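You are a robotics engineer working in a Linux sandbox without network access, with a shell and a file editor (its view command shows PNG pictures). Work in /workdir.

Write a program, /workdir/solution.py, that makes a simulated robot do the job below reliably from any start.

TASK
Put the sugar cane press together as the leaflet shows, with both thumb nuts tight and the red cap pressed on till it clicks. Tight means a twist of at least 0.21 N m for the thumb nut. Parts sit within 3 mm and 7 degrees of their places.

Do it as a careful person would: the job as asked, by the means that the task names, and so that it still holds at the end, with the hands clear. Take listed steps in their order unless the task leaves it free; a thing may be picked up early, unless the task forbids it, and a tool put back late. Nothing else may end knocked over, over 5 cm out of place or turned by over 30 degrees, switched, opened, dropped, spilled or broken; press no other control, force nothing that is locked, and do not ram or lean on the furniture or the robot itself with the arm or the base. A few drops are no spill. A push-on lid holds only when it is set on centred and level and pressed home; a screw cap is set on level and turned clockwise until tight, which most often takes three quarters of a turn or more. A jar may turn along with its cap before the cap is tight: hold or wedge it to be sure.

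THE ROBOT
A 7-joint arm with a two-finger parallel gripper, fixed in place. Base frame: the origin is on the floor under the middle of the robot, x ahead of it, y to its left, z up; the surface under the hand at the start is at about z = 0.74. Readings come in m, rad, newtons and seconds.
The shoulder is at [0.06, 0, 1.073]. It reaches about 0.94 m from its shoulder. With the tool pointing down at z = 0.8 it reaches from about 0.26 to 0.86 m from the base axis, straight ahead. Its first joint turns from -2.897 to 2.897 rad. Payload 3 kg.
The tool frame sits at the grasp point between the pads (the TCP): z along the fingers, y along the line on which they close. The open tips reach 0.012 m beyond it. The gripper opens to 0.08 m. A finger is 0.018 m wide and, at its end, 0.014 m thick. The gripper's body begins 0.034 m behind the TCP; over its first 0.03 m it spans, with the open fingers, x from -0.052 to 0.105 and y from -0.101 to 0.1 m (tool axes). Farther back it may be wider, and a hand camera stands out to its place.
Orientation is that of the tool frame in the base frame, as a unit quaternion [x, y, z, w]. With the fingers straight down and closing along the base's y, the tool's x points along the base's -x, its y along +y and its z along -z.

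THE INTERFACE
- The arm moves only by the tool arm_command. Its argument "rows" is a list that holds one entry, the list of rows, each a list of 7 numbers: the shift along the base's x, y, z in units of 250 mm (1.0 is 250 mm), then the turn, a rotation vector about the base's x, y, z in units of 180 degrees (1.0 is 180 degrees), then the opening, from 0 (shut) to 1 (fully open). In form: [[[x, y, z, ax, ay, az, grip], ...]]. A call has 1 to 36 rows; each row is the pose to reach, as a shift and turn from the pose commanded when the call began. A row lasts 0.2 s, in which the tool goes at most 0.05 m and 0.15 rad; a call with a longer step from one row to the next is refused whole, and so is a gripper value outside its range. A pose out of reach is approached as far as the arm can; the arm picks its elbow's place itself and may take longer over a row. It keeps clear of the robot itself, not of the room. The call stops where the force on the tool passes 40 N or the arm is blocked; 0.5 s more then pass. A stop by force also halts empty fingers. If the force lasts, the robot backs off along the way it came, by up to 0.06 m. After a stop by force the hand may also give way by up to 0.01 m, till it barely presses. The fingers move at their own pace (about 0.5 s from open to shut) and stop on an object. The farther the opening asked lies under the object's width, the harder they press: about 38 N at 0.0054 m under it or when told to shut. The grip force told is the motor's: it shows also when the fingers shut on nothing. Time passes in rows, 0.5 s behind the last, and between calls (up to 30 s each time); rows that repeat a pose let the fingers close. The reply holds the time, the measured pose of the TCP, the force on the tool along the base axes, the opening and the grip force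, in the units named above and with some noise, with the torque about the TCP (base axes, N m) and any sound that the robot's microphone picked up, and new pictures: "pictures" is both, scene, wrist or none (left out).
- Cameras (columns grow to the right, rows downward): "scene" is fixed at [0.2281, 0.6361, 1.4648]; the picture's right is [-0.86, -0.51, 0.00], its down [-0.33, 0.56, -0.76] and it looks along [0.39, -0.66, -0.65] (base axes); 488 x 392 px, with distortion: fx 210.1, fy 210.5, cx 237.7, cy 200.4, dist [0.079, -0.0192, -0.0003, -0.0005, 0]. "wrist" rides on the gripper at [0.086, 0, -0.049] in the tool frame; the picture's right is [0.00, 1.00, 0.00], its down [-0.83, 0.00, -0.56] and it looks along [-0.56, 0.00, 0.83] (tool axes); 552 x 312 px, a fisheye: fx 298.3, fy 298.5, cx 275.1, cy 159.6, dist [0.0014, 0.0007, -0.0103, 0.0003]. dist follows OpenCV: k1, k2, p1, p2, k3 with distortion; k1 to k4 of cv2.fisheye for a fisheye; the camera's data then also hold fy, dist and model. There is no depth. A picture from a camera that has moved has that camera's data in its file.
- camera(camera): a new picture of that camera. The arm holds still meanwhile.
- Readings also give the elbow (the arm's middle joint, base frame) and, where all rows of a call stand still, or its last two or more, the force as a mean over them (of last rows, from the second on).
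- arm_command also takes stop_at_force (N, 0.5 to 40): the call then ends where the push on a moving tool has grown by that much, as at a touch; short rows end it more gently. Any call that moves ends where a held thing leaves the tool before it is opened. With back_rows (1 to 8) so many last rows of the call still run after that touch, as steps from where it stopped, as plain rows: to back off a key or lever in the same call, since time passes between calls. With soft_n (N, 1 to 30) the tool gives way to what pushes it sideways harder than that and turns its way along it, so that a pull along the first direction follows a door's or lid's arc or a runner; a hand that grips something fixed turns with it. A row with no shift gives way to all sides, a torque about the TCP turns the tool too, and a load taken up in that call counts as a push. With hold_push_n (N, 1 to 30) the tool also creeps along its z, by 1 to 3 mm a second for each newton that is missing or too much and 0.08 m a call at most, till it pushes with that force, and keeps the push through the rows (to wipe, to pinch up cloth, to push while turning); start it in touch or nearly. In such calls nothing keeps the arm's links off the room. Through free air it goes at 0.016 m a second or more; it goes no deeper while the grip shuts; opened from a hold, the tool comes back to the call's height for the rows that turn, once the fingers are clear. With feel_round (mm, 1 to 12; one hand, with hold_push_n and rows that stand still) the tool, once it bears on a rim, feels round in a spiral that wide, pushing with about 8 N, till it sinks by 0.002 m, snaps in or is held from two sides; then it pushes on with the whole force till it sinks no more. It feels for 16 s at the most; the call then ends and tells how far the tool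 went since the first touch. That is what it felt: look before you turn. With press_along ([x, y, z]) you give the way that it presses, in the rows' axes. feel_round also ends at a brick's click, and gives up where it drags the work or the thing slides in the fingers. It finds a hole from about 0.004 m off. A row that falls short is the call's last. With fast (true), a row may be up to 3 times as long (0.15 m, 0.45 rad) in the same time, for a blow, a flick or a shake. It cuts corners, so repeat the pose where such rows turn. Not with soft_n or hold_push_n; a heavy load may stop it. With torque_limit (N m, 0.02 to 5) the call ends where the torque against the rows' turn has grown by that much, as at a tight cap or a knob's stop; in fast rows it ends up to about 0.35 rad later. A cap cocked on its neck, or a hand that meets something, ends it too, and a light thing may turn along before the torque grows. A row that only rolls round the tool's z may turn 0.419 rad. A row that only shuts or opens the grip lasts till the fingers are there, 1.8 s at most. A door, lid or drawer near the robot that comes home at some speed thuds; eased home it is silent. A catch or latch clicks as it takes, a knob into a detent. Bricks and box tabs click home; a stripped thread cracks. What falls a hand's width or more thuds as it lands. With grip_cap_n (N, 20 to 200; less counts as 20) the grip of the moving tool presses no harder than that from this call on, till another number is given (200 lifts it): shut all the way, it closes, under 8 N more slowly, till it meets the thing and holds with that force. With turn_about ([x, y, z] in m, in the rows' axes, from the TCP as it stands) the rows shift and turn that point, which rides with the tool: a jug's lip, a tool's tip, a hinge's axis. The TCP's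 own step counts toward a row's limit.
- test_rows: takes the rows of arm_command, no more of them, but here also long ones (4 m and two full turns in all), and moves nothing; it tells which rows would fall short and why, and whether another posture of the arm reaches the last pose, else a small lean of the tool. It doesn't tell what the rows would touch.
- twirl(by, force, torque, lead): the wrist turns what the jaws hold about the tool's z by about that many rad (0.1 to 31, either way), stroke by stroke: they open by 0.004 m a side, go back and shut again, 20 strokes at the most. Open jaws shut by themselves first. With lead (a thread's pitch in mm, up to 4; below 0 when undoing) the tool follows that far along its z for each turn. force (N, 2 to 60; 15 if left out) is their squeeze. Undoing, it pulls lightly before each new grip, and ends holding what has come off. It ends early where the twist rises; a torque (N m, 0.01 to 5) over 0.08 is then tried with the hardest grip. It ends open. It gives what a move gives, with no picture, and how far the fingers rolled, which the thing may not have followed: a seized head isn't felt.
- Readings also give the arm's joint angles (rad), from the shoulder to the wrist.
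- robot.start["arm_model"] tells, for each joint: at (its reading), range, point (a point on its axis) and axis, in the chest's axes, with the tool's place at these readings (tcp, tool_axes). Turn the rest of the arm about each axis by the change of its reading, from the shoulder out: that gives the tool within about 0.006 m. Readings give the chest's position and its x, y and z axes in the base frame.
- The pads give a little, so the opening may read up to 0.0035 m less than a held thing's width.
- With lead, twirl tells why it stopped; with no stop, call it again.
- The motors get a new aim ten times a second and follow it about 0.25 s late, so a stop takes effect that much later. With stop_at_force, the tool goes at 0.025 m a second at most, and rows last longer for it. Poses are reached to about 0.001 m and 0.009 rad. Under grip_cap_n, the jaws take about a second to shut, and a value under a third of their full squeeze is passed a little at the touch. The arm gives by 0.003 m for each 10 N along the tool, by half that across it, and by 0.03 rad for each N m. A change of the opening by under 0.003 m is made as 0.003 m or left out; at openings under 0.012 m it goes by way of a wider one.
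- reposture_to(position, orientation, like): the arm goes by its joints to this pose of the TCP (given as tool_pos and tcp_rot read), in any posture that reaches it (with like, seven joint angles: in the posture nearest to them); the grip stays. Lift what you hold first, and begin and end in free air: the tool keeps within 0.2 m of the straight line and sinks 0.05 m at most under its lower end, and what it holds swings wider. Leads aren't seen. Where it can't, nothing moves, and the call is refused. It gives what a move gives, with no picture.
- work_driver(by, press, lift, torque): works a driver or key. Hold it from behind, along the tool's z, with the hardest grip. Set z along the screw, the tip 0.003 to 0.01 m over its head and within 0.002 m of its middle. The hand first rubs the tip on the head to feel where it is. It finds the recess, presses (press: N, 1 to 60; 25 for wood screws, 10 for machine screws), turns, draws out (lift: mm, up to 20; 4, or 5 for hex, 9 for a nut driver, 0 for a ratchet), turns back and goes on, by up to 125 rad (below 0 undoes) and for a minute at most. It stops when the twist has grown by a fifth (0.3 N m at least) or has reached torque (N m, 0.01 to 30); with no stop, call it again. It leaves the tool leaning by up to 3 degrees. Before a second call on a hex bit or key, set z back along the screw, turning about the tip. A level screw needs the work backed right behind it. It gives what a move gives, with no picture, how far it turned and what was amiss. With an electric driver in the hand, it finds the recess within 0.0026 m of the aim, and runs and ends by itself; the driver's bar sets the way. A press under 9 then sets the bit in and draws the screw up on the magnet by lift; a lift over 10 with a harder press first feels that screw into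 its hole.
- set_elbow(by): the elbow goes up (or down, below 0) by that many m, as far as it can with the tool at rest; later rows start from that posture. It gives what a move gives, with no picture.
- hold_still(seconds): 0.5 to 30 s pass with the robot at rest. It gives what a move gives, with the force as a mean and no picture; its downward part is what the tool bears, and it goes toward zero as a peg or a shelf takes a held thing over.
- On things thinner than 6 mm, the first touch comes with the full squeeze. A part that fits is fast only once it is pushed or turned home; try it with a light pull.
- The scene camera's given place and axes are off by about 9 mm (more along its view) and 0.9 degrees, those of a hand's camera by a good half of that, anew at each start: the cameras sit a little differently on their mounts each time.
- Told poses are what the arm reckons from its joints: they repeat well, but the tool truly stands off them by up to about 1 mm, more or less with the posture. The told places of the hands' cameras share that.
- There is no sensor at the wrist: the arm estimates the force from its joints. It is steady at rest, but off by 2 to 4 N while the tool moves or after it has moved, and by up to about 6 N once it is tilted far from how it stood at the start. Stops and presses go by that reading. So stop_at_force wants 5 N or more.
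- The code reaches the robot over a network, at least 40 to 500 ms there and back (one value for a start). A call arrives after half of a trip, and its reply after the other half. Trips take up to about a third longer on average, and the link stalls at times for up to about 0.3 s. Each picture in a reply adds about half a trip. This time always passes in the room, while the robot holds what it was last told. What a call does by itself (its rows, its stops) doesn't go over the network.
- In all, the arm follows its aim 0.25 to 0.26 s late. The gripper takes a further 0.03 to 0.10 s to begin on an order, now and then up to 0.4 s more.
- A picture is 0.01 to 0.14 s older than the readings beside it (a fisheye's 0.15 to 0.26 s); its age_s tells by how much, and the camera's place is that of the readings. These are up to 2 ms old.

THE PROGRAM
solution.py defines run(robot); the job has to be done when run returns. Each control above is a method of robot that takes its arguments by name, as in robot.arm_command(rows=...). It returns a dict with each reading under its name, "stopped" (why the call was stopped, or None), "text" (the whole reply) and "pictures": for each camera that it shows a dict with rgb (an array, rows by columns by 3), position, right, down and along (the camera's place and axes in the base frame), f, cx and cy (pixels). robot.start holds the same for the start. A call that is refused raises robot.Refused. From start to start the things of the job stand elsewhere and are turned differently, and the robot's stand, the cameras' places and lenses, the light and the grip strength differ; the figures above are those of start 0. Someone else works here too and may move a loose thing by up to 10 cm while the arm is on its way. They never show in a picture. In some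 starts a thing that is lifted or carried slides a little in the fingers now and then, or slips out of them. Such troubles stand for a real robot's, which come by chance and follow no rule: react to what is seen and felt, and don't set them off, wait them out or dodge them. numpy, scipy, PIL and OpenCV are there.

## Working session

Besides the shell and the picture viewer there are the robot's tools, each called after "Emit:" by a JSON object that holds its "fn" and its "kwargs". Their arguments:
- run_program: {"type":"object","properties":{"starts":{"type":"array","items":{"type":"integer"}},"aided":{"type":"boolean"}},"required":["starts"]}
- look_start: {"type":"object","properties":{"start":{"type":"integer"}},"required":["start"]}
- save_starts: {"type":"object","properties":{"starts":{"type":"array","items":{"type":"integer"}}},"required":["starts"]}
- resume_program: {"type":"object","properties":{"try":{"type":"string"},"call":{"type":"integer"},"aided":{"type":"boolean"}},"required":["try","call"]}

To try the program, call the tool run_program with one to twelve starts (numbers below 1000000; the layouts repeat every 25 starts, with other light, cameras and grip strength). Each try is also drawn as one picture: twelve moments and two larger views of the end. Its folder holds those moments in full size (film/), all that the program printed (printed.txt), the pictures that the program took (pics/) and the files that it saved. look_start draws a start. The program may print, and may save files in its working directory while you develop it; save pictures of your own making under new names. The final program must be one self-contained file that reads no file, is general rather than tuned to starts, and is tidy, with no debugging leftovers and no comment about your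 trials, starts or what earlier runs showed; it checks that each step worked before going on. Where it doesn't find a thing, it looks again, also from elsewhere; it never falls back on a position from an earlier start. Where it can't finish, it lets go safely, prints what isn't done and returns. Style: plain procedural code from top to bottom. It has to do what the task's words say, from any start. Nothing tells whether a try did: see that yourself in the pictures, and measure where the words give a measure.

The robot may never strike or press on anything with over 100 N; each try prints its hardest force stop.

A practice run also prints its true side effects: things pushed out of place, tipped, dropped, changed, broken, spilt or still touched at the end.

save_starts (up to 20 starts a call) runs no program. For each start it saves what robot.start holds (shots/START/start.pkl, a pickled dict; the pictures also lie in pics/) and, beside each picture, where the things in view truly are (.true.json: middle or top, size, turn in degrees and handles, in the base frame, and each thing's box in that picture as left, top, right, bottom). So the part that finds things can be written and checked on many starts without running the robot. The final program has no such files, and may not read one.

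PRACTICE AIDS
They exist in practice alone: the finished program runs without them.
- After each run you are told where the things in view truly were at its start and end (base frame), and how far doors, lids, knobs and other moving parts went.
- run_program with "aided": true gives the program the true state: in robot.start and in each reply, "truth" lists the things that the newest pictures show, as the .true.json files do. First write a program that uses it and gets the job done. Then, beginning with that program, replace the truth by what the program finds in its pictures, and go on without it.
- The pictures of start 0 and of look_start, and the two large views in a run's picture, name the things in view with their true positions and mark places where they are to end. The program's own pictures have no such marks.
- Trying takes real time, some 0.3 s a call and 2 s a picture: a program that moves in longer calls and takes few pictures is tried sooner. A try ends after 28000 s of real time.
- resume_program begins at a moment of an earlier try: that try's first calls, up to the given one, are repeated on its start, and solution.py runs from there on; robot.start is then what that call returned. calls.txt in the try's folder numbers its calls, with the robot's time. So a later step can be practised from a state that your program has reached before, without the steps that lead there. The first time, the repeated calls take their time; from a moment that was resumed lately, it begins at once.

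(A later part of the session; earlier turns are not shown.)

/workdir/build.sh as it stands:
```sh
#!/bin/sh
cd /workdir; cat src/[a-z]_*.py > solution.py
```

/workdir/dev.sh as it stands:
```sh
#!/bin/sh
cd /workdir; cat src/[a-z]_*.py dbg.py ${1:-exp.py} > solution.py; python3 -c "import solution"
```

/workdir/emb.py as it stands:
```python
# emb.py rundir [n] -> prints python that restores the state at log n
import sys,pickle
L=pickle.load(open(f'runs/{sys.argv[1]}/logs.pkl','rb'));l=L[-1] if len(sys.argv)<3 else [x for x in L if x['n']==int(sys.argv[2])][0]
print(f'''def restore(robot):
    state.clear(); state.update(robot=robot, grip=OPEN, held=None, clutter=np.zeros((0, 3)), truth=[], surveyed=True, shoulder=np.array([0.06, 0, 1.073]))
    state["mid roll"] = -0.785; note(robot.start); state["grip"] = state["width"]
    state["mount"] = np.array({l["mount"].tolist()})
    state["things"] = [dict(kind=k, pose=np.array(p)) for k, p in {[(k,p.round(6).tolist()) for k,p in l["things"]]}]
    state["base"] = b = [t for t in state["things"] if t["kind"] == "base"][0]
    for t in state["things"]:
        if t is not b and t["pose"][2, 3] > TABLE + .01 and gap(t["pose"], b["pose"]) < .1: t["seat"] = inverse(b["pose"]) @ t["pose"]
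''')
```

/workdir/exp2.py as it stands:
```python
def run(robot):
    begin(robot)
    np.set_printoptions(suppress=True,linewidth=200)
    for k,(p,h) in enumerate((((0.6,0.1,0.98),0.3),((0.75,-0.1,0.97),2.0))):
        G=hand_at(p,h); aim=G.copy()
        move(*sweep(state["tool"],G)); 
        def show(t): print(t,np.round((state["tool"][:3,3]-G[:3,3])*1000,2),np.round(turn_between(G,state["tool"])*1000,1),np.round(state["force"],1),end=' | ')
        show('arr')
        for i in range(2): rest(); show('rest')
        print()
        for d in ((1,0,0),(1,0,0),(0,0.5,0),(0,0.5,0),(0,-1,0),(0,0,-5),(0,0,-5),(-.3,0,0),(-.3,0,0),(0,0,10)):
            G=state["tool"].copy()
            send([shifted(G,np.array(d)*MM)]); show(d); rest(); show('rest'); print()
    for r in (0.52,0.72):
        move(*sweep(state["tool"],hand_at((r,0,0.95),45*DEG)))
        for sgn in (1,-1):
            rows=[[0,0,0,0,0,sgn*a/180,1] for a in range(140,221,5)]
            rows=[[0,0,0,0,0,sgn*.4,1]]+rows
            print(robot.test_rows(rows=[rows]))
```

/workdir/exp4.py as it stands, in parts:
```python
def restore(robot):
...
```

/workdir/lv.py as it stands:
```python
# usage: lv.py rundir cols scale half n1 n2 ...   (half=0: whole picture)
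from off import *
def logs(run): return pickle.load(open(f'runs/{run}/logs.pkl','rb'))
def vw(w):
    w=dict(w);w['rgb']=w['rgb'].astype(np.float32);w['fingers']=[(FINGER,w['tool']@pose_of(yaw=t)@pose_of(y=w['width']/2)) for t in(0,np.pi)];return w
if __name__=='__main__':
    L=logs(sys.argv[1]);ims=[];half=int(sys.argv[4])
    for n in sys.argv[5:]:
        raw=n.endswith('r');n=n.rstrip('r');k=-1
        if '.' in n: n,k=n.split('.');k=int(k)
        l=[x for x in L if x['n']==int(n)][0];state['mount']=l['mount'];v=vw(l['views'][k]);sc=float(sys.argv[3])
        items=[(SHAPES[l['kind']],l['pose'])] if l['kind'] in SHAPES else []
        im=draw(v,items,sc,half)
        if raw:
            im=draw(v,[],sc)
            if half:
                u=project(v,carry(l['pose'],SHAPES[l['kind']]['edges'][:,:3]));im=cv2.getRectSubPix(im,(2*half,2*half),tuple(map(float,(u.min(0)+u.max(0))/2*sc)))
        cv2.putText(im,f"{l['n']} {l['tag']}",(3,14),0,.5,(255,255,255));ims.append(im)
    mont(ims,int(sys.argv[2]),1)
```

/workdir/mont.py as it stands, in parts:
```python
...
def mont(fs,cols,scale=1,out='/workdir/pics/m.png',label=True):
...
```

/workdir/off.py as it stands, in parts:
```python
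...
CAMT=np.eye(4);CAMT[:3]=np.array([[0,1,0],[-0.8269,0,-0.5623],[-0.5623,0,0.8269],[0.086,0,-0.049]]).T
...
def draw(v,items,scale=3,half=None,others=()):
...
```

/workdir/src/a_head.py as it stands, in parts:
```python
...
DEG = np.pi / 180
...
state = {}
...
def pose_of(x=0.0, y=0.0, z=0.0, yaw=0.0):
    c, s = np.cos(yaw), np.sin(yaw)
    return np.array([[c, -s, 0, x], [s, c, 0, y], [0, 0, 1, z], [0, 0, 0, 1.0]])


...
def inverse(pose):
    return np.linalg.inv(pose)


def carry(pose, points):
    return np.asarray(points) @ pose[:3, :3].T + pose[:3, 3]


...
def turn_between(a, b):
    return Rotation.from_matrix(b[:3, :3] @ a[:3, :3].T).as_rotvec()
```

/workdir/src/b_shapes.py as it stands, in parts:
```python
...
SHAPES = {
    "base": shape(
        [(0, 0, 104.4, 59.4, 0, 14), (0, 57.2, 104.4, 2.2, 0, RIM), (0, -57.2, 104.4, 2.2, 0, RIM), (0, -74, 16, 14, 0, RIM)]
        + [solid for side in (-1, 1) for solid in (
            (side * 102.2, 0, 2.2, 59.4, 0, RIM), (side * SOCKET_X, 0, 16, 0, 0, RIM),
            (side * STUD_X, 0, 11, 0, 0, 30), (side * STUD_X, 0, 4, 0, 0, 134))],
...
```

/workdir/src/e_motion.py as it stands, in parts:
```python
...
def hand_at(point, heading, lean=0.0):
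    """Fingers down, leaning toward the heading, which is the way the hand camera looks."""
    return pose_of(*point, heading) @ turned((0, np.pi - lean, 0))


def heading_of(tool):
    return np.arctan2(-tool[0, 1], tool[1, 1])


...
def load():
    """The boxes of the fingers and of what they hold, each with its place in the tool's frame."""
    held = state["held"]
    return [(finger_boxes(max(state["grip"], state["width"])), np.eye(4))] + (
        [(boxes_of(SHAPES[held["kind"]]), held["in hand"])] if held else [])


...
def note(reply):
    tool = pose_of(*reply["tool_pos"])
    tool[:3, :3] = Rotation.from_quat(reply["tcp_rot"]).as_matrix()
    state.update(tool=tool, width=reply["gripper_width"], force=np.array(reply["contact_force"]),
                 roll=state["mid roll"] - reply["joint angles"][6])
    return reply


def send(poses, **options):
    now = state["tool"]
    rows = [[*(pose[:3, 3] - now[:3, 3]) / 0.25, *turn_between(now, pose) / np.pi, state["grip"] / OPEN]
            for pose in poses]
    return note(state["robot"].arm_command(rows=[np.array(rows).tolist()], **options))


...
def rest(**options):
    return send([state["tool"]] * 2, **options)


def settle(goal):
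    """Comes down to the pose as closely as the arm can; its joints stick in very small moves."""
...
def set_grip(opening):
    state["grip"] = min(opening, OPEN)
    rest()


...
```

```bash
cd /workdir && grep -E "twirl|^\[" runs/019_start6/printed.txt; grep -n -B1 -A14 -m1 twirl runs/019_start6/calls.txt | cut -c1-160 | head -40; cat exp4.py; for r in 015 016 017; do echo == $r; grep -v '^$' runs/${r}_start3/printed.txt | cut -c1-150 | tail -22; done
```

```text
twirl 9.0 None 0.1353
twirl 18.0 None 0.1352
twirl 27.0 None 0.1348
twirl 36.0 None 0.1351
twirl 37.9 the twist at the wrist rose to the torque asked for 0.1355
[0.1, -0.11, -0.16, 0.27, 0.09, 0.02, -0.08, 0.07]
twirl 9.0 None 0.1357
twirl 18.0 None 0.1337
twirl 27.0 None 0.1346
twirl 36.0 None 0.1351
twirl 37.9 the twist at the wrist rose to the torque asked for 0.1351
[-0.17, 0.21, 0.09, 0.02, -0.08, -0.01, 0.07, -0.09]
197-197 321.0 s arm_command
198:198 350.0 s twirl
199-199 351.0 s arm_command
200-200 388.3 s twirl
201-201 389.3 s arm_command
202-202 425.7 s twirl
203-203 426.7 s arm_command
204-204 466.1 s twirl
205-205 467.1 s arm_command
206-206 468.3 s arm_command
207-207 491.3 s twirl
208-208 492.9 s arm_command
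209-209 494.1 s arm_command
210-210 494.9 s arm_command
211-211 495.8 s arm_command
212-212 496.6 s arm_command
def restore(robot):
    state.clear(); state.update(robot=robot, grip=OPEN, held=None, clutter=np.zeros((0, 3)), truth=[], surveyed=True, shoulder=np.array([0.06, 0, 1.073]))
    note(robot.start); state["grip"] = state["width"]
    state["mount"] = np.array([-0.0025979114522200987, -0.002950174436402227, 0.0006454891439487407, -0.009784607234846794, -0.005233667674998768, 0.0016633646683469722])
    state["things"] = [dict(kind=k, pose=np.array(p)) for k, p in [('bush', [[-0.766606, 0.642117, 0.0, 0.650023], [-0.642117, -0.766606, 0.0, 0.173273], [0.0, 0.0, 1.0, 0.756], [0.0, 0.0, 0.0, 1.0]]), ('short roller', [[0.000875, -1.0, 0.0, 0.650023], [1.0, 0.000875, 0.0, 0.173273], [0.0, 0.0, 1.0, 0.761], [0.0, 0.0, 0.0, 1.0]]), ('sleeve', [[-0.342842, 0.939393, 0.0, 0.649932], [-0.939393, -0.342842, 0.0, 0.069273], [0.0, 0.0, 1.0, 0.767], [0.0, 0.0, 0.0, 1.0]]), ('gear', [[-0.913545, -0.406737, 0.0, 0.697], [0.406737, -0.913545, 0.0, -0.27], [0.0, 0.0, 1.0, 0.74], [0.0, 0.0, 0.0, 1.0]]), ('bush', [[-0.17451, 0.984656, 0.0, 0.649981], [-0.984656, -0.17451, 0.0, 0.125273], [0.0, 0.0, 1.0, 0.756], [0.0, 0.0, 0.0, 1.0]]), ('drive roller', [[-0.966152, 0.257973, 0.0, 0.649981], [-0.257973, -0.966152, 0.0, 0.125273], [0.0, 0.0, 1.0, 0.761], [0.0, 0.0, 0.0, 1.0]]), ('sleeve', [[-0.865588, -0.500758, 0.0, 0.650072], [0.500758, -0.865588, 0.0, 0.229273], [0.0, 0.0, 1.0, 0.767], [0.0, 0.0, 0.0, 1.0]]), ('gear', [[0.224951, 0.97437, 0.0, 0.441], [-0.97437, 0.224951, 0.0, 0.185], [0.0, 0.0, 1.0, 0.74], [0.0, 0.0, 0.0, 1.0]]), ('plate', [[0.000875, -1.0, 0.0, 0.650002], [1.0, 0.000875, 0.0, 0.149273], [0.0, 0.0, 1.0, 0.839], [0.0, 0.0, 0.0, 1.0]]), ('crank', [[0.529919, 0.848048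, 0.0, 0.761273], [-0.848048, 0.529919, 0.0, -0.03723], [0.0, 0.0, 1.0, 0.74], [0.0, 0.0, 0.0, 1.0]]), ('nut', [[0.913545, 0.406737, 0.0, 0.661], [-0.406737, 0.913545, 0.0, -0.08], [0.0, 0.0, 1.0, 0.74], [0.0, 0.0, 0.0, 1.0]]), ('nut', [[-0.17309, 0.984905, -0.001508, 0.6513], [-0.984893, -0.17308, 0.005401, 0.231777], [0.005058, 0.00242, 0.999984, 0.894004], [0.0, 0.0, 0.0, 1.0]]), ('cap', [[-0.999391, -0.034899, 0.0, 0.739], [0.034899, -0.999391, 0.0, -0.174], [0.0, 0.0, 1.0, 0.74], [0.0, 0.0, 0.0, 1.0]]), ('leaflet', [[-0.034899, 0.999391, 0.0, 0.93], [-0.999391, -0.034899, 0.0, 0.237], [0.0, 0.0, 1.0, 0.74], [0.0, 0.0, 0.0, 1.0]]), ('holder', [[0.0, 1.0, 0.0, 0.75], [-1.0, 0.0, 0.0, 0.395], [0.0, 0.0, 1.0, 0.74], [0.0, 0.0, 0.0, 1.0]]), ('base', [[-0.000875, 1.0, 0.0, 0.650002], [-1.0, -0.000875, 0.0, 0.149273], [0.0, 0.0, 1.0, 0.74], [0.0, 0.0, 0.0, 1.0]])]]
    state["base"] = b = [t for t in state["things"] if t["kind"] == "base"][0]
    for t in state["things"]:
        if t is not b and t["pose"][2, 3] > TABLE + .01 and gap(t["pose"], b["pose"]) < .1: t["seat"] = inverse(b["pose"]) @ t["pose"]

def say(tag, r):
    q = inverse(state["base"]["pose"]) @ state["tool"]
    print(tag, np.round(q[:3,3]*1000,1), "roll %.0f"%(roll_of(state["tool"])/DEG), "F", np.round(state["force"],1), "T", np.round(r["torque"],3), "w %.1f"%(state["width"]*1000), (r["stopped"] or "")[:150], {k:v for k,v in r.items() if k not in BASEKEYS})
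BASEKEYS = ('stopped','text','t','tool_pos','tcp_rot','contact_force','torque','gripper_width','grasp_force','joint angles','elbow','chest position','chest axes','pictures','truth',"joints allow a turn about the tool's z of")
def run(robot):
    restore(robot)
    B = state["base"]["pose"]
    n1 = min([t for t in state["things"] if t["kind"]=="nut"], key=lambda t: np.hypot(*(t["pose"][:2,3]-(.552,-.185)))) if not any(t["kind"]=="nut" and "seat" in t for t in state["things"]) else [t for t in state["things"] if t["kind"]=="nut" and "seat" in t][0]
    n1["seat"] = pose_of(-.08, 0, .114); n1["pose"] = B @ n1["seat"]
    for t in state["things"]:
        if "seat" in t and t["kind"] in ("plate",): t["seat"][2,3] = .102
        if "seat" in t and "roller" in t["kind"]: t["seat"][2,3] = .022
    try:
        thing = loose("nut")
        place = pick(thing, B @ pose_of(80 * MM, 0, 121 * MM))
        seat = inverse(state["base"]["pose"]) @ place
        insert(thing, seat, 134 * MM)
        r = note(robot.twirl(by=6.0, force=30, torque=0.26, lead=1.25)); say("twirl", r)
        state["held"] = None
        for k in range(6):
            state["grip"] = state["width"]
            settle(hand_at(carry(state["base"]["pose"], (.08, 0, .1355)), heading_of(state["tool"])))
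            r = note(robot.twirl(by=9.0, force=30, torque=0.26, lead=1.25)); say("twirl", r)
            if r["stopped"]: break
        state["grip"] = state["width"]
        G = hand_at(carry(state["base"]["pose"], (.08, 0, .1335)), heading_of(state["tool"]) + (1.0 if roll_of(state["tool"]) < 0 else 0))
        settle(G); set_grip(0)
        print([send([state["tool"] @ pose_of(yaw=0.12)])["torque"][2] for k in range(8)])
        release(thing, pose_of(.08, 0, .114))
        for kind, x, z, yaw, entry in [("gear", -24, 114, -1, 138), ("gear", 24, 114, 15, 164), ("crank", 24, 138, -75, 164), ("cap", 24, 152, 0, 164)]:
            thing = loose(kind)
            place = pick(thing, state["base"]["pose"] @ pose_of(x * MM, 0, z * MM, yaw * DEG))
            seat = inverse(state["base"]["pose"]) @ place
            insert(thing, seat, entry * MM)
            if kind == "cap":
                for f in (15, 25, 35):
                    r = send([shifted(state["tool"], -UP * 0.004 * k) for k in range(1, 5)], stop_at_force=f); say("press", r)
                    print(np.round((inverse(B) @ state["tool"] @ thing["in hand"])[:3,3]*1000,1))
                    if len([k for k in r if k not in BASEKEYS]) > 1: break
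            release(thing, seat)
    finally:
        dump()
== 015
-0.20:0.04(0.04) z133.2  -0.40:-0.01(0.02) z133.2  -0.60:0.06(0.01) z133.2  -0.79:0.08(0.00) z133.2  -1.00:0.04(0.00) z133.2  
-0.80:0.10(0.01) z133.2  -0.61:0.01(0.01) z133.2  -0.41:0.00(0.01) z133.1  -0.21:0.06(0.04) z133.1  
-0.10:0.15(0.06) z133.1  -0.01:0.19(0.10) z133.2  0.09:0.28(0.18) z133.2  0.19:0.43(0.13) z133.1  0.29:0.14(0.15) z133.0  0.40:0.14(0.11) z132.9  0.50
== 016
36.0
-0.40: [-0.06, -0.02, -0.02, -0.02, -0.01] [-0.759, -0.761] 0.0285 [-0.08, -0.03] [-3.3, 0.2, 0.3]
-0.30: [0.15, 0.13, 0.13, 0.12, 0.11] [-0.674, -0.674] 0.0285 [-0.15, 0.13] [-1.4, 0.7, -0.7]
-0.20: [0.23, 0.22, 0.15, 0.16, 0.13] [-0.588, -0.581] 0.0285 [-0.03, 0.3] [-1.8, 1.3, 0.6]
-0.11: [0.24, 0.22, 0.11, 0.08, 0.1] [-0.497, -0.494] 0.0285 [-0.16, 0.25] [-1.6, 1.3, -0.4]
-0.00: [0.25, 0.11, 0.19, 0.08, 0.06] [-0.407, -0.4] 0.0285 [-0.13, 0.04] [-3.6, 2.3, -0.4]
0.10: [0.38, 0.32, 0.02, 0.26, 0.15] [-0.314, -0.304] 0.0285 [-0.31, -0.02] [-2.2, 2.4, -1.0]
0.19: [0.54, 0.46, 0.4, 0.28, 0.14] [-0.23, -0.216] 0.0285 [-0.08, 0.11] [-5.2, 1.3, 1.2]
0.30: [0.44, 0.39, 0.34, 0.1, 0.02] [-0.129, -0.12] 0.0289 [-0.31, -0.01] [-1.6, 1.4, 0.1]
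0.40: [0.36, 0.11, -0.04, 0.14, 0.28] [-0.033, -0.024] 0.0293 [-0.02, 0.07] [-2.0, 2.4, 1.4]
0.50: [0.34, 0.13, 0.1, -0.08, 0.17] [0.059, 0.066] 0.0289 [0.22, 0.22] [-1.5, 2.7, 0.6]
0.61: [0.1, 0.03, -0.06, -0.26, -0.29] [0.157, 0.164] 0.0285 [-0.06, 0.01] [-1.3, 2.4, 0.6]
0.70: [0.41, 0.24, 0.06, 0.28, 0.24] [0.239, 0.248] 0.0285 [0.16, 0.11] [-2.0, 3.1, 0.3]
0.79: [0.52, 0.46, 0.42, 0.39, 0.35] [0.33, 0.337] 0.0289 [-0.29, 0.06] [0.4, 4.0, 0.1]
== 017
1 located nut  {'room': 0.016, 'agree': 0.518}
2 gripped nut w 29.3 F [ 0.7 -0.2  1.6] {}
3 held nut d [-3.9 -0.7  1.7] rot [ 0. -1. -0.] {'agree': 0.358}
4 base base d [0.23 1.1 ] 0.09 {'agree': 0.67}
5 aimed nut inbase [ 80.1  -0.1 137. ] F [0.6 0.  0.9] {}
6 down nut inbase [ 79.7  -0.1 132.2] F [ 0.5 -0.2  1.4] {'stopped': True}
twirl [ 82.6  -2.8 146.6] roll -2 F [ 0.3 -0.5  0.6] T [-0.04  0.05  0.02] w 0.0 the grip shut on nothing {'mean force': [0.32, -0.5, 0.57], 'fingers 
Traceback (most recent call last):
  File "solution.py", line 974, in run
    settle(hand_at(carry(state["base"]["pose"], (.08, 0, .1355)), heading_of(state["tool"])))
    ~~~~~~^^^^^^^^^^^^^^^^^^^^^^^^^^^^^^^^^^^^^^^^^^^^^^^^^^^^^^^^^^^^^^^^^^^^^^^^^^^^^^^^^^^
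  File "solution.py", line 665, in settle
    move(goal, goal, step=0.015)
    ~~~~^^^^^^^^^^^^^^^^^^^^^^^^
  File "solution.py", line 656, in move
    raise Trouble(f"a move fell short ({stopped})")
<run_path>.Trouble: a move fell short (stopped in row 2: the force on the tool passed its limit at 40 N (the readings are from after the stop); the co
```

```bash
cd /workdir && sed -i 's/state\["mid roll"\] = -0.785; note(robot.start)/state["mid roll"] = -0.785; state["camera"] = np.array([[0,-.83,-.56,.086],[1,0,0,0],[0,-.56,.83,-.049],[0,0,0,1]]); note(robot.start)/' emb.py && python3 emb.py 019_start6 68 > exp2.py && cat >> exp2.py <<'EOF'
def nut_yaw():
    r = rest(pictures="wrist")
    n = [t for t in r["truth"] if t["name"] == "thumb nut" and t["centre"][2] > .85]
    return (n[0]["yaw"] if n else None, r["torque"][2])
def run(robot):
    restore(robot)
    B = state["base"]["pose"]
    print("start", nut_yaw())
    def over(z, heading): settle(hand_at(carry(B, (-.08, 0, z)), heading))
    over(.1335, heading_of(state["tool"]) + 0.6)
    set_grip(0)
    for k in range(14):
        r = send([state["tool"] @ pose_of(yaw=0.1)])
        print(k, round(heading_of(state["tool"]) / DEG, 1), r["torque"][2], nut_yaw(), round(state["width"], 4), r["grasp_force"])
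    set_grip(0.045); print("open", nut_yaw())
    for tq in (0.3, 0.4, 0.5):
        r = note(robot.twirl(by=2.0, force=30, torque=tq, lead=1.25)); state["grip"] = state["width"]
        print(tq, r["stopped"], r["fingers rolled"], nut_yaw())
    print("\n" * 1500)
EOF
./dev.sh exp2.py
```

```text
(no output)
```

Emit:
{"fn": "resume_program", "kwargs": {"try": "019_start6", "call": 207, "aided": true}}

```text
start 6: the program ran to its end; ended at 584 s after 39 calls; force stops 0; side effects: none; picture: runs/020_start6/film.png
truly, at the start (base frame, m): cane press base middle [0.644, 0.077, 0.807], turned -86.0 degrees; brass bush middle [0.551, 0.383, 0.75], turned 76.0 degrees; short roller middle [0.772, 0.176, 0.798], turned -22.0 degrees; spacer sleeve middle [0.611, 0.535, 0.776], turned -7.0 degrees; gear wheel middle [0.802, -0.216, 0.752], turned -27.0 degrees; brass bush middle [0.461, 0.013, 0.75], turned -24.0 degrees; drive roller middle [0.486, 0.07, 0.811], turned -93.0 degrees; spacer sleeve middle [0.583, 0.306, 0.776], turned 155.0 degrees; gear wheel middle [0.466, -0.076, 0.752], turned -50.0 degrees; top plate middle [0.601, -0.197, 0.746], turned -89.0 degrees; crank middle [0.708, -0.131, 0.771], turned 81.0 degrees; thumb nut middle [0.786, -0.138, 0.747], turned -42.0 degrees; thumb nut middle [0.69, -0.332, 0.747], turned -50.0 degrees; spindle cap middle [0.438, -0.182, 0.748], turned -66.0 degrees
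truly, at the end (base frame, m): cane press base middle [0.643, 0.078, 0.807], turned -86.0 degrees; short roller middle [0.655, 0.102, 0.82], turned 4.0 degrees; gear wheel middle [0.802, -0.216, 0.752], turned -27.0 degrees; drive roller middle [0.659, 0.055, 0.833], turned -70.0 degrees; spacer sleeve middle [0.651, 0.159, 0.806], turned 142.0 degrees; gear wheel middle [0.466, -0.076, 0.752], turned -50.0 degrees; top plate middle [0.657, 0.079, 0.848], turned -85.0 degrees; crank middle [0.708, -0.131, 0.771], turned 81.0 degrees; thumb nut middle [0.786, -0.138, 0.747], turned -42.0 degrees; thumb nut middle [0.651, 0.158, 0.861], turned -41.0 degrees; spindle cap middle [0.438, -0.182, 0.748], turned -66.0 degrees; roller holder middle [0.75, 0.295, 0.753], turned -90.0 degrees; cane press leaflet middle [0.943, 0.077, 0.873], turned -91.0 degrees
start (-37.0, -0.19)
0 67.2 0.2 (-37.0, 0.07) 0.0287 25.4
1 61.4 0.16 (-37.0, -0.03) 0.029 26.1
2 55.8 0.2 (-38.0, 0.15) 0.0294 26.1
3 49.4 -0.16 (-38.0, -0.23) 0.0294 26.3
4 43.9 0.16 (-38.0, 0.08) 0.029 26.1
5 38.1 -0.01 (-38.0, -0.06) 0.0287 26.3
6 32.8 0.15 (-38.0, -0.07) 0.0287 26.6
7 26.7 0.09 (-38.0, 0.04) 0.029 25.4
8 21.0 0.18 (-38.0, 0.23) 0.0294 26.0
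9 15.3 -0.07 (-38.0, -0.3) 0.029 26.0
10 9.3 -0.26 (-38.0, -0.34) 0.0287 26.1
11 4.0 0.13 (-39.0, 0.06) 0.0287 26.3
12 -1.7 0.01 (-39.0, -0.1) 0.029 26.0
13 -7.6 0.01 (-39.0, -0.2) 0.0294 26.3
open (-39.0, -0.25)
0.3 the twist at the wrist rose to the torque asked for 0.279 (-39.0, -0.25)
0.4 None 2.007 (-40.0, -0.15)
0.5 None 2.007 (-41.0, -0.16)
```

```bash
cd /workdir && grep -v '^$' runs/020*/printed.txt
```

```text
start (-37.0, -0.19)
0 67.2 0.2 (-37.0, 0.07) 0.0287 25.4
1 61.4 0.16 (-37.0, -0.03) 0.029 26.1
2 55.8 0.2 (-38.0, 0.15) 0.0294 26.1
3 49.4 -0.16 (-38.0, -0.23) 0.0294 26.3
4 43.9 0.16 (-38.0, 0.08) 0.029 26.1
5 38.1 -0.01 (-38.0, -0.06) 0.0287 26.3
6 32.8 0.15 (-38.0, -0.07) 0.0287 26.6
7 26.7 0.09 (-38.0, 0.04) 0.029 25.4
8 21.0 0.18 (-38.0, 0.23) 0.0294 26.0
9 15.3 -0.07 (-38.0, -0.3) 0.029 26.0
10 9.3 -0.26 (-38.0, -0.34) 0.0287 26.1
11 4.0 0.13 (-39.0, 0.06) 0.0287 26.3
12 -1.7 0.01 (-39.0, -0.1) 0.029 26.0
13 -7.6 0.01 (-39.0, -0.2) 0.0294 26.3
open (-39.0, -0.25)
0.3 the twist at the wrist rose to the torque asked for 0.279 (-39.0, -0.25)
0.4 None 2.007 (-40.0, -0.15)
0.5 None 2.007 (-41.0, -0.16)
```

```bash
cd /workdir && ./build.sh && cat off.py mont.py | head -50; cat > sl.py <<'EOF'
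from lv import *
ims=[]
for run,a,b in [('019_start1',4,5),('019_start6',72,73),('018_start3',20,21)]:
    L={l['n']:l for l in logs(run)}
    A,B=[L[n]['views'][0]['rgb'] for n in (a,b)]
    g=lambda im:(255*(im/255.)**.6).astype(np.uint8)
    for im in (g(A),g(B),np.dstack([g(A)[...,1],g(B)[...,1],g(B)[...,1]])):
        ims.append(cv2.resize(im[110:312,175:375],None,fx=2,fy=2,interpolation=cv2.INTER_CUBIC))
from PIL import Image
Image.fromarray(np.vstack([np.hstack(ims[i:i+3]) for i in range(0,9,3)])).save('pics/m.png')
EOF
./dev.sh; python3 sl.py
```

```text
import sys,time,pickle,importlib
import solution as s
from solution import *
import data,geo
from mont import mont
from crop import gam
CAMT=np.eye(4);CAMT[:3]=np.array([[0,1,0],[-0.8269,0,-0.5623],[-0.5623,0,0.8269],[0.086,0,-0.049]]).T
def mkview(p,width=0.08):
    v=view_from(p,np.eye(4),width);tool=v['told']@inverse(CAMT);return view_from(p,tool,width)
NAME={'cane press base':'base','brass bush':'bush','spacer sleeve':'sleeve','gear wheel':'gear','top plate':'plate','thumb nut':'nut','spindle cap':'cap','roller holder':'holder'}
def tpose(t):
    k=NAME.get(t['name'],t['name']);y=t['yaw']*DEG;P=pose_of(*t['centre'][:2],TABLE,y)
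    if k=='base': P=P@pose_of(y=.014)
    if k=='crank': P=P@pose_of(-.041)
    if t['tilt']: k='lying '+k
    return k,P
def draw(v,items,scale=3,half=None,others=()):
    im=cv2.resize(gam(np.clip(v['rgb'],0,255).astype(np.uint8))[:,:,::-1],None,fx=scale,fy=scale,interpolation=cv2.INTER_CUBIC);allp=[]
    for form,pose in items:
        e=edges_seen(form,pose,camera_of(v)[:3,3],[*v['fingers'],*others]);u=project(v,carry(pose,e[:,:3]));allp.append(u)
        for q in u: cv2.circle(im,tuple(np.round((q+.5)*scale-.5).astype(int)),0,(0,255,255),1)
    if half:
        u=np.vstack(allp);c=(u.min(0)+u.max(0))/2*scale if len(u) else np.array([0.,0]);im=cv2.getRectSubPix(im,(2*half,2*half),tuple(map(float,c)))
    return im
import sys,cv2,numpy as np
def mont(fs,cols,scale=1,out='/workdir/pics/m.png',label=True):
    ims=[]
    for f in fs:
        im=cv2.imread(f) if isinstance(f,str) else f
        im=cv2.resize(im,None,fx=scale,fy=scale,interpolation=cv2.INTER_CUBIC)
        if label and isinstance(f,str): cv2.putText(im,f.split('/')[-1][:-4],(3,14),0,0.5,(0,255,255),1)
        ims.append(im)
    h=max(i.shape[0] for i in ims);w=max(i.shape[1] for i in ims)
    ims=[cv2.copyMakeBorder(i,0,h-i.shape[0],0,w-i.shape[1],0) for i in ims]
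    while len(ims)%cols: ims.append(np.zeros_like(ims[0]))
    cv2.imwrite(out,np.vstack([np.hstack(ims[i:i+cols]) for i in range(0,len(ims),cols)]))
if __name__=='__main__':
    mont(sys.argv[3:],int(sys.argv[1]),float(sys.argv[2]))
```

View /workdir/pics/m.png

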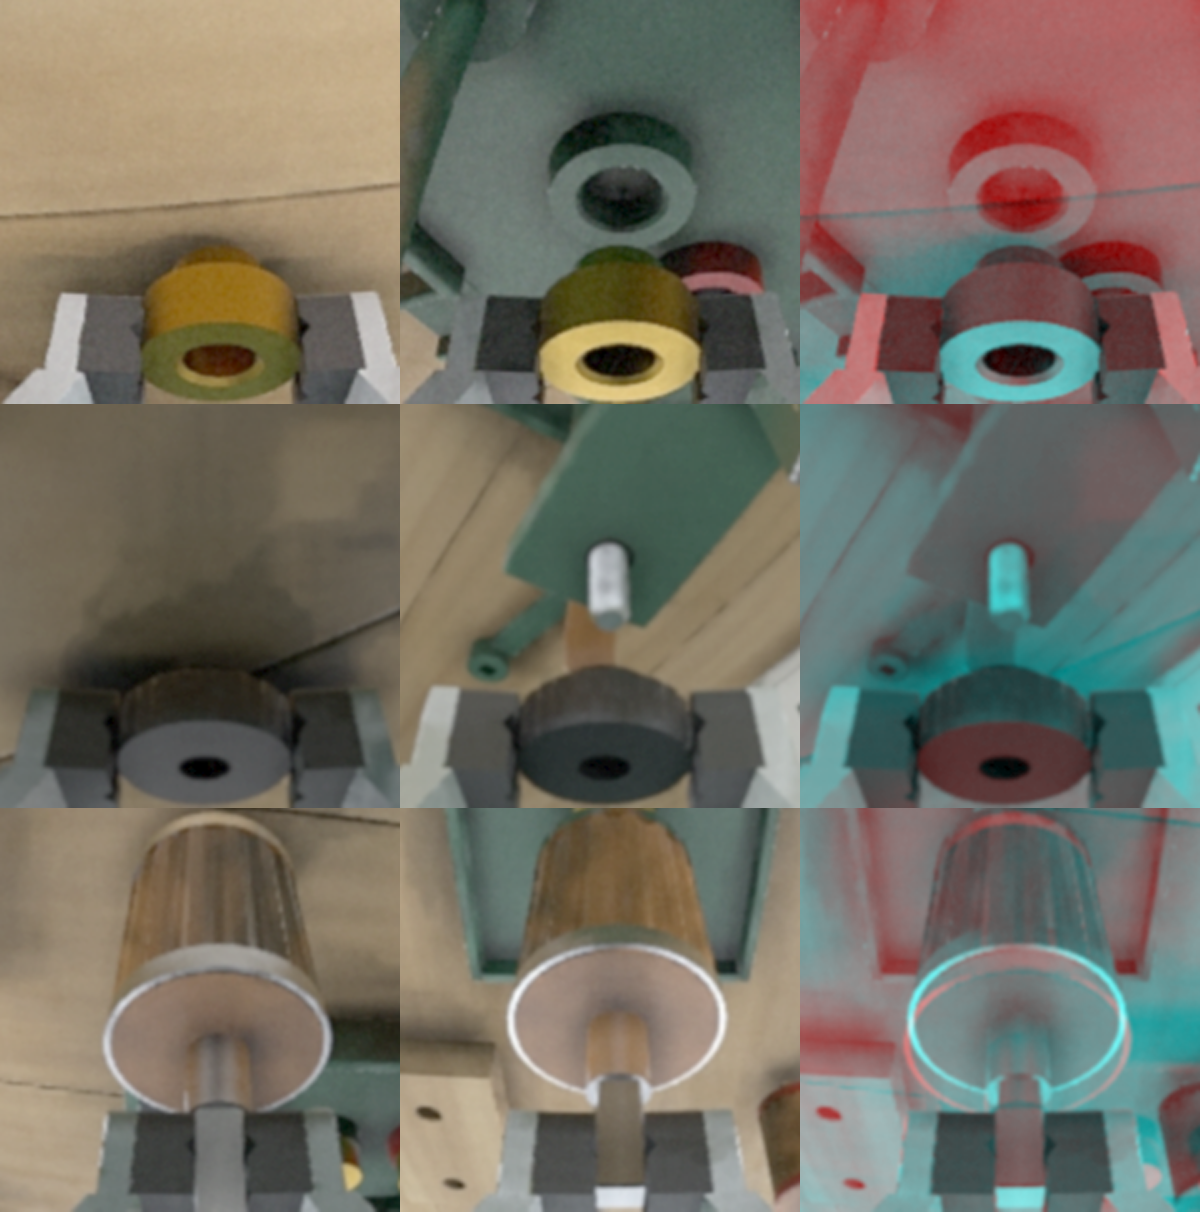

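```bash
cd /workdir && cat > sl2.py <<'EOF'
from lv import *
ims=[]
for run,a,b in [('019_start1',4,5),('019_start6',72,73)]:
    L={l['n']:l for l in logs(run)};state['mount']=L[a]['mount']
    A,B=[vw(L[n]['views'][0]) for n in (a,b)];f=SHAPES[L[a]['kind']]
    for v,p in ((A,L[a]['pose']),(A,A['tool']@L[b]['seen']),(B,L[b]['pose'])):
        ims.append(draw(v,[(f,p)],4,200))
    print(np.round((inverse(A['tool'])@L[a]['pose'])[:3,3]*1e3,2),np.round(L[b]['in_hand'][:3,3]*1e3,2),np.round(L[b]['seen'][:3,3]*1e3,2),np.round((inverse(B['tool'])@L[b]['pose'])[:3,3]*1e3,2), state['mount'])
mont(ims,3,1)
EOF
python3 sl2.py
```

```text
[-2.00e-02  2.00e-02  2.23e+01] [-0.03  0.77 22.3 ] [ 0.44  0.75 21.71] [-0.35 -0.48 22.07] [-0.0028236  -0.00262299 -0.00536303  0.00049709 -0.00339494  0.00120969]
[ 0.12  0.27 14.4 ] [ 0.12  0.72 14.4 ] [-0.59  0.67 14.14] [-1.69 -0.23 14.45] [-0.00047824  0.0014314  -0.00187787 -0.00140915  0.00073355 -0.00095893]
```

View /workdir/pics/m.png

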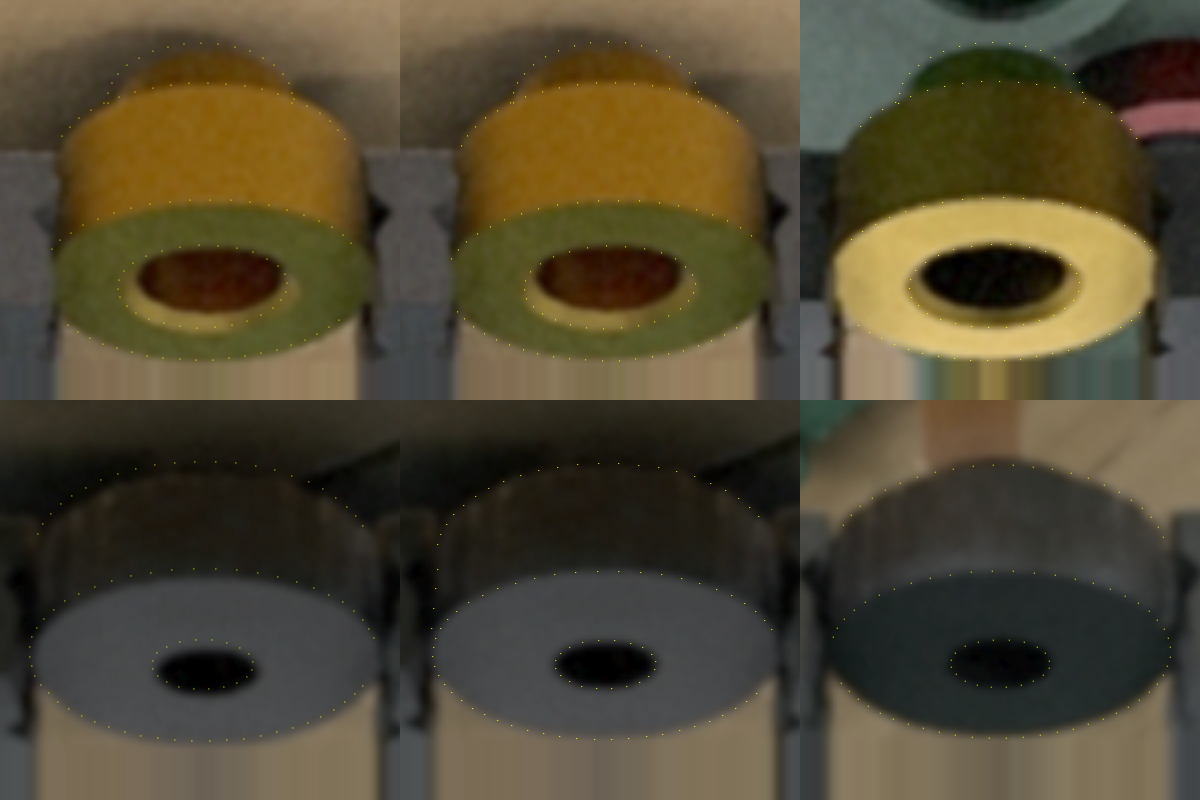

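```bash
cd /workdir && cat > sl3.py <<'EOF'
from lv import *
np.set_printoptions(suppress=True,precision=3,linewidth=150)
for run in ('019_start1','019_start6'):
    R=[]
    for l in logs(run):
        for w in l['views']:
            C=inverse(w['tool'])@w['told'];R.append(np.r_[C[:3,3]*1e3,turn_between(CAMT,C)/DEG])
    R=np.array(R);print(len(R),R.mean(0),R.std(0),np.abs(R-R.mean(0)).max(0))
d=pickle.load(open('shots/1/start.pkl','rb'));p=d['pictures']['wrist'];print({k:v for k,v in p.items() if k!='rgb'},d['tcp_rot'],d['tool_pos'],d['joint angles'])
EOF
python3 sl3.py
```

```text
41 [ 85.867   0.32  -49.308   0.009   0.019  -0.034] [0.228 0.365 0.181 0.041 0.058 0.049] [0.549 0.884 0.369 0.088 0.136 0.115]
108 [ 86.217   0.098 -49.164   0.013   0.005  -0.048] [0.261 0.309 0.18  0.041 0.044 0.044] [0.669 0.69  0.513 0.091 0.108 0.104]
{'position': array([0.373, 0.023, 1.105]), 'right': array([-0.001,  1.   , -0.   ]), 'down': array([0.827, 0.   , 0.562]), 'along': array([ 0.562,  0.   , -0.827]), 'f': 298.3, 'cx': 275.1, 'cy': 159.6, 'fy': 298.5, 'dist': array([ 0.001,  0.001, -0.01 ,  0.   ]), 'model': 'fisheye', 'age_s': 0.187} [0.0, 1.0, 0.0, 0.0] [0.4593, 0.0224, 1.0559] [0.044, -0.435, 0.01, 2.559, 0.005, 1.018, 0.051]
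```

```bash
cd /workdir
cat data.py | head -30; python3 - <<'EOF'
import json,glob,numpy as np,collections
parts={'cane press base','brass bush','spacer sleeve','gear wheel','top plate','thumb nut','spindle cap','roller holder','short roller','drive roller','crank','cane press leaflet'}
import data
for L in range(25):
    T=[]
    for f in glob.glob(f'shots/{L}/pics/*.true.json'):
        j=json.load(open(f));T+= j if isinstance(j,list) else j.get('things',[])
    F={t['name']:t for t in T if t['name'] not in parts}
    if F: print(L,[(k,t['centre'],t['size']) for k,t in F.items()])
import pickle
for r in sorted(glob.glob('runs/01[89]*/logs.pkl')):
    l=pickle.load(open(r,'rb'))[0];print(r,[(t['name'],t['centre'],t['size']) for t in eval(l['kw']['truth']) if t['name'] not in parts])
EOF
```

```text
import glob,json,numpy as np
from geo import *
ST=[25,26,29,30,33,35,37,39,41,46,47,49]
def views(s): return [load(f) for f in sorted(glob.glob(f'/workdir/runs/008_start{s}/pics/*wrist.png'))[1:]]
def truth(s): return json.load(open(f'/workdir/shots/{s%25}/pics/000_scene.true.json'))['things']
runs/018_start3/logs.pkl []
runs/019_start1/logs.pkl []
runs/019_start2/logs.pkl []
runs/019_start6/logs.pkl []
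```

```bash
cd /workdir && python3 mont.py 4 0.62 $(for s in 1 4 5 8 10 12 14 17 19 21 23 24; do ls shots/$s/pics/*scene*.png | head -1; done)
```

```text
(no output)
```

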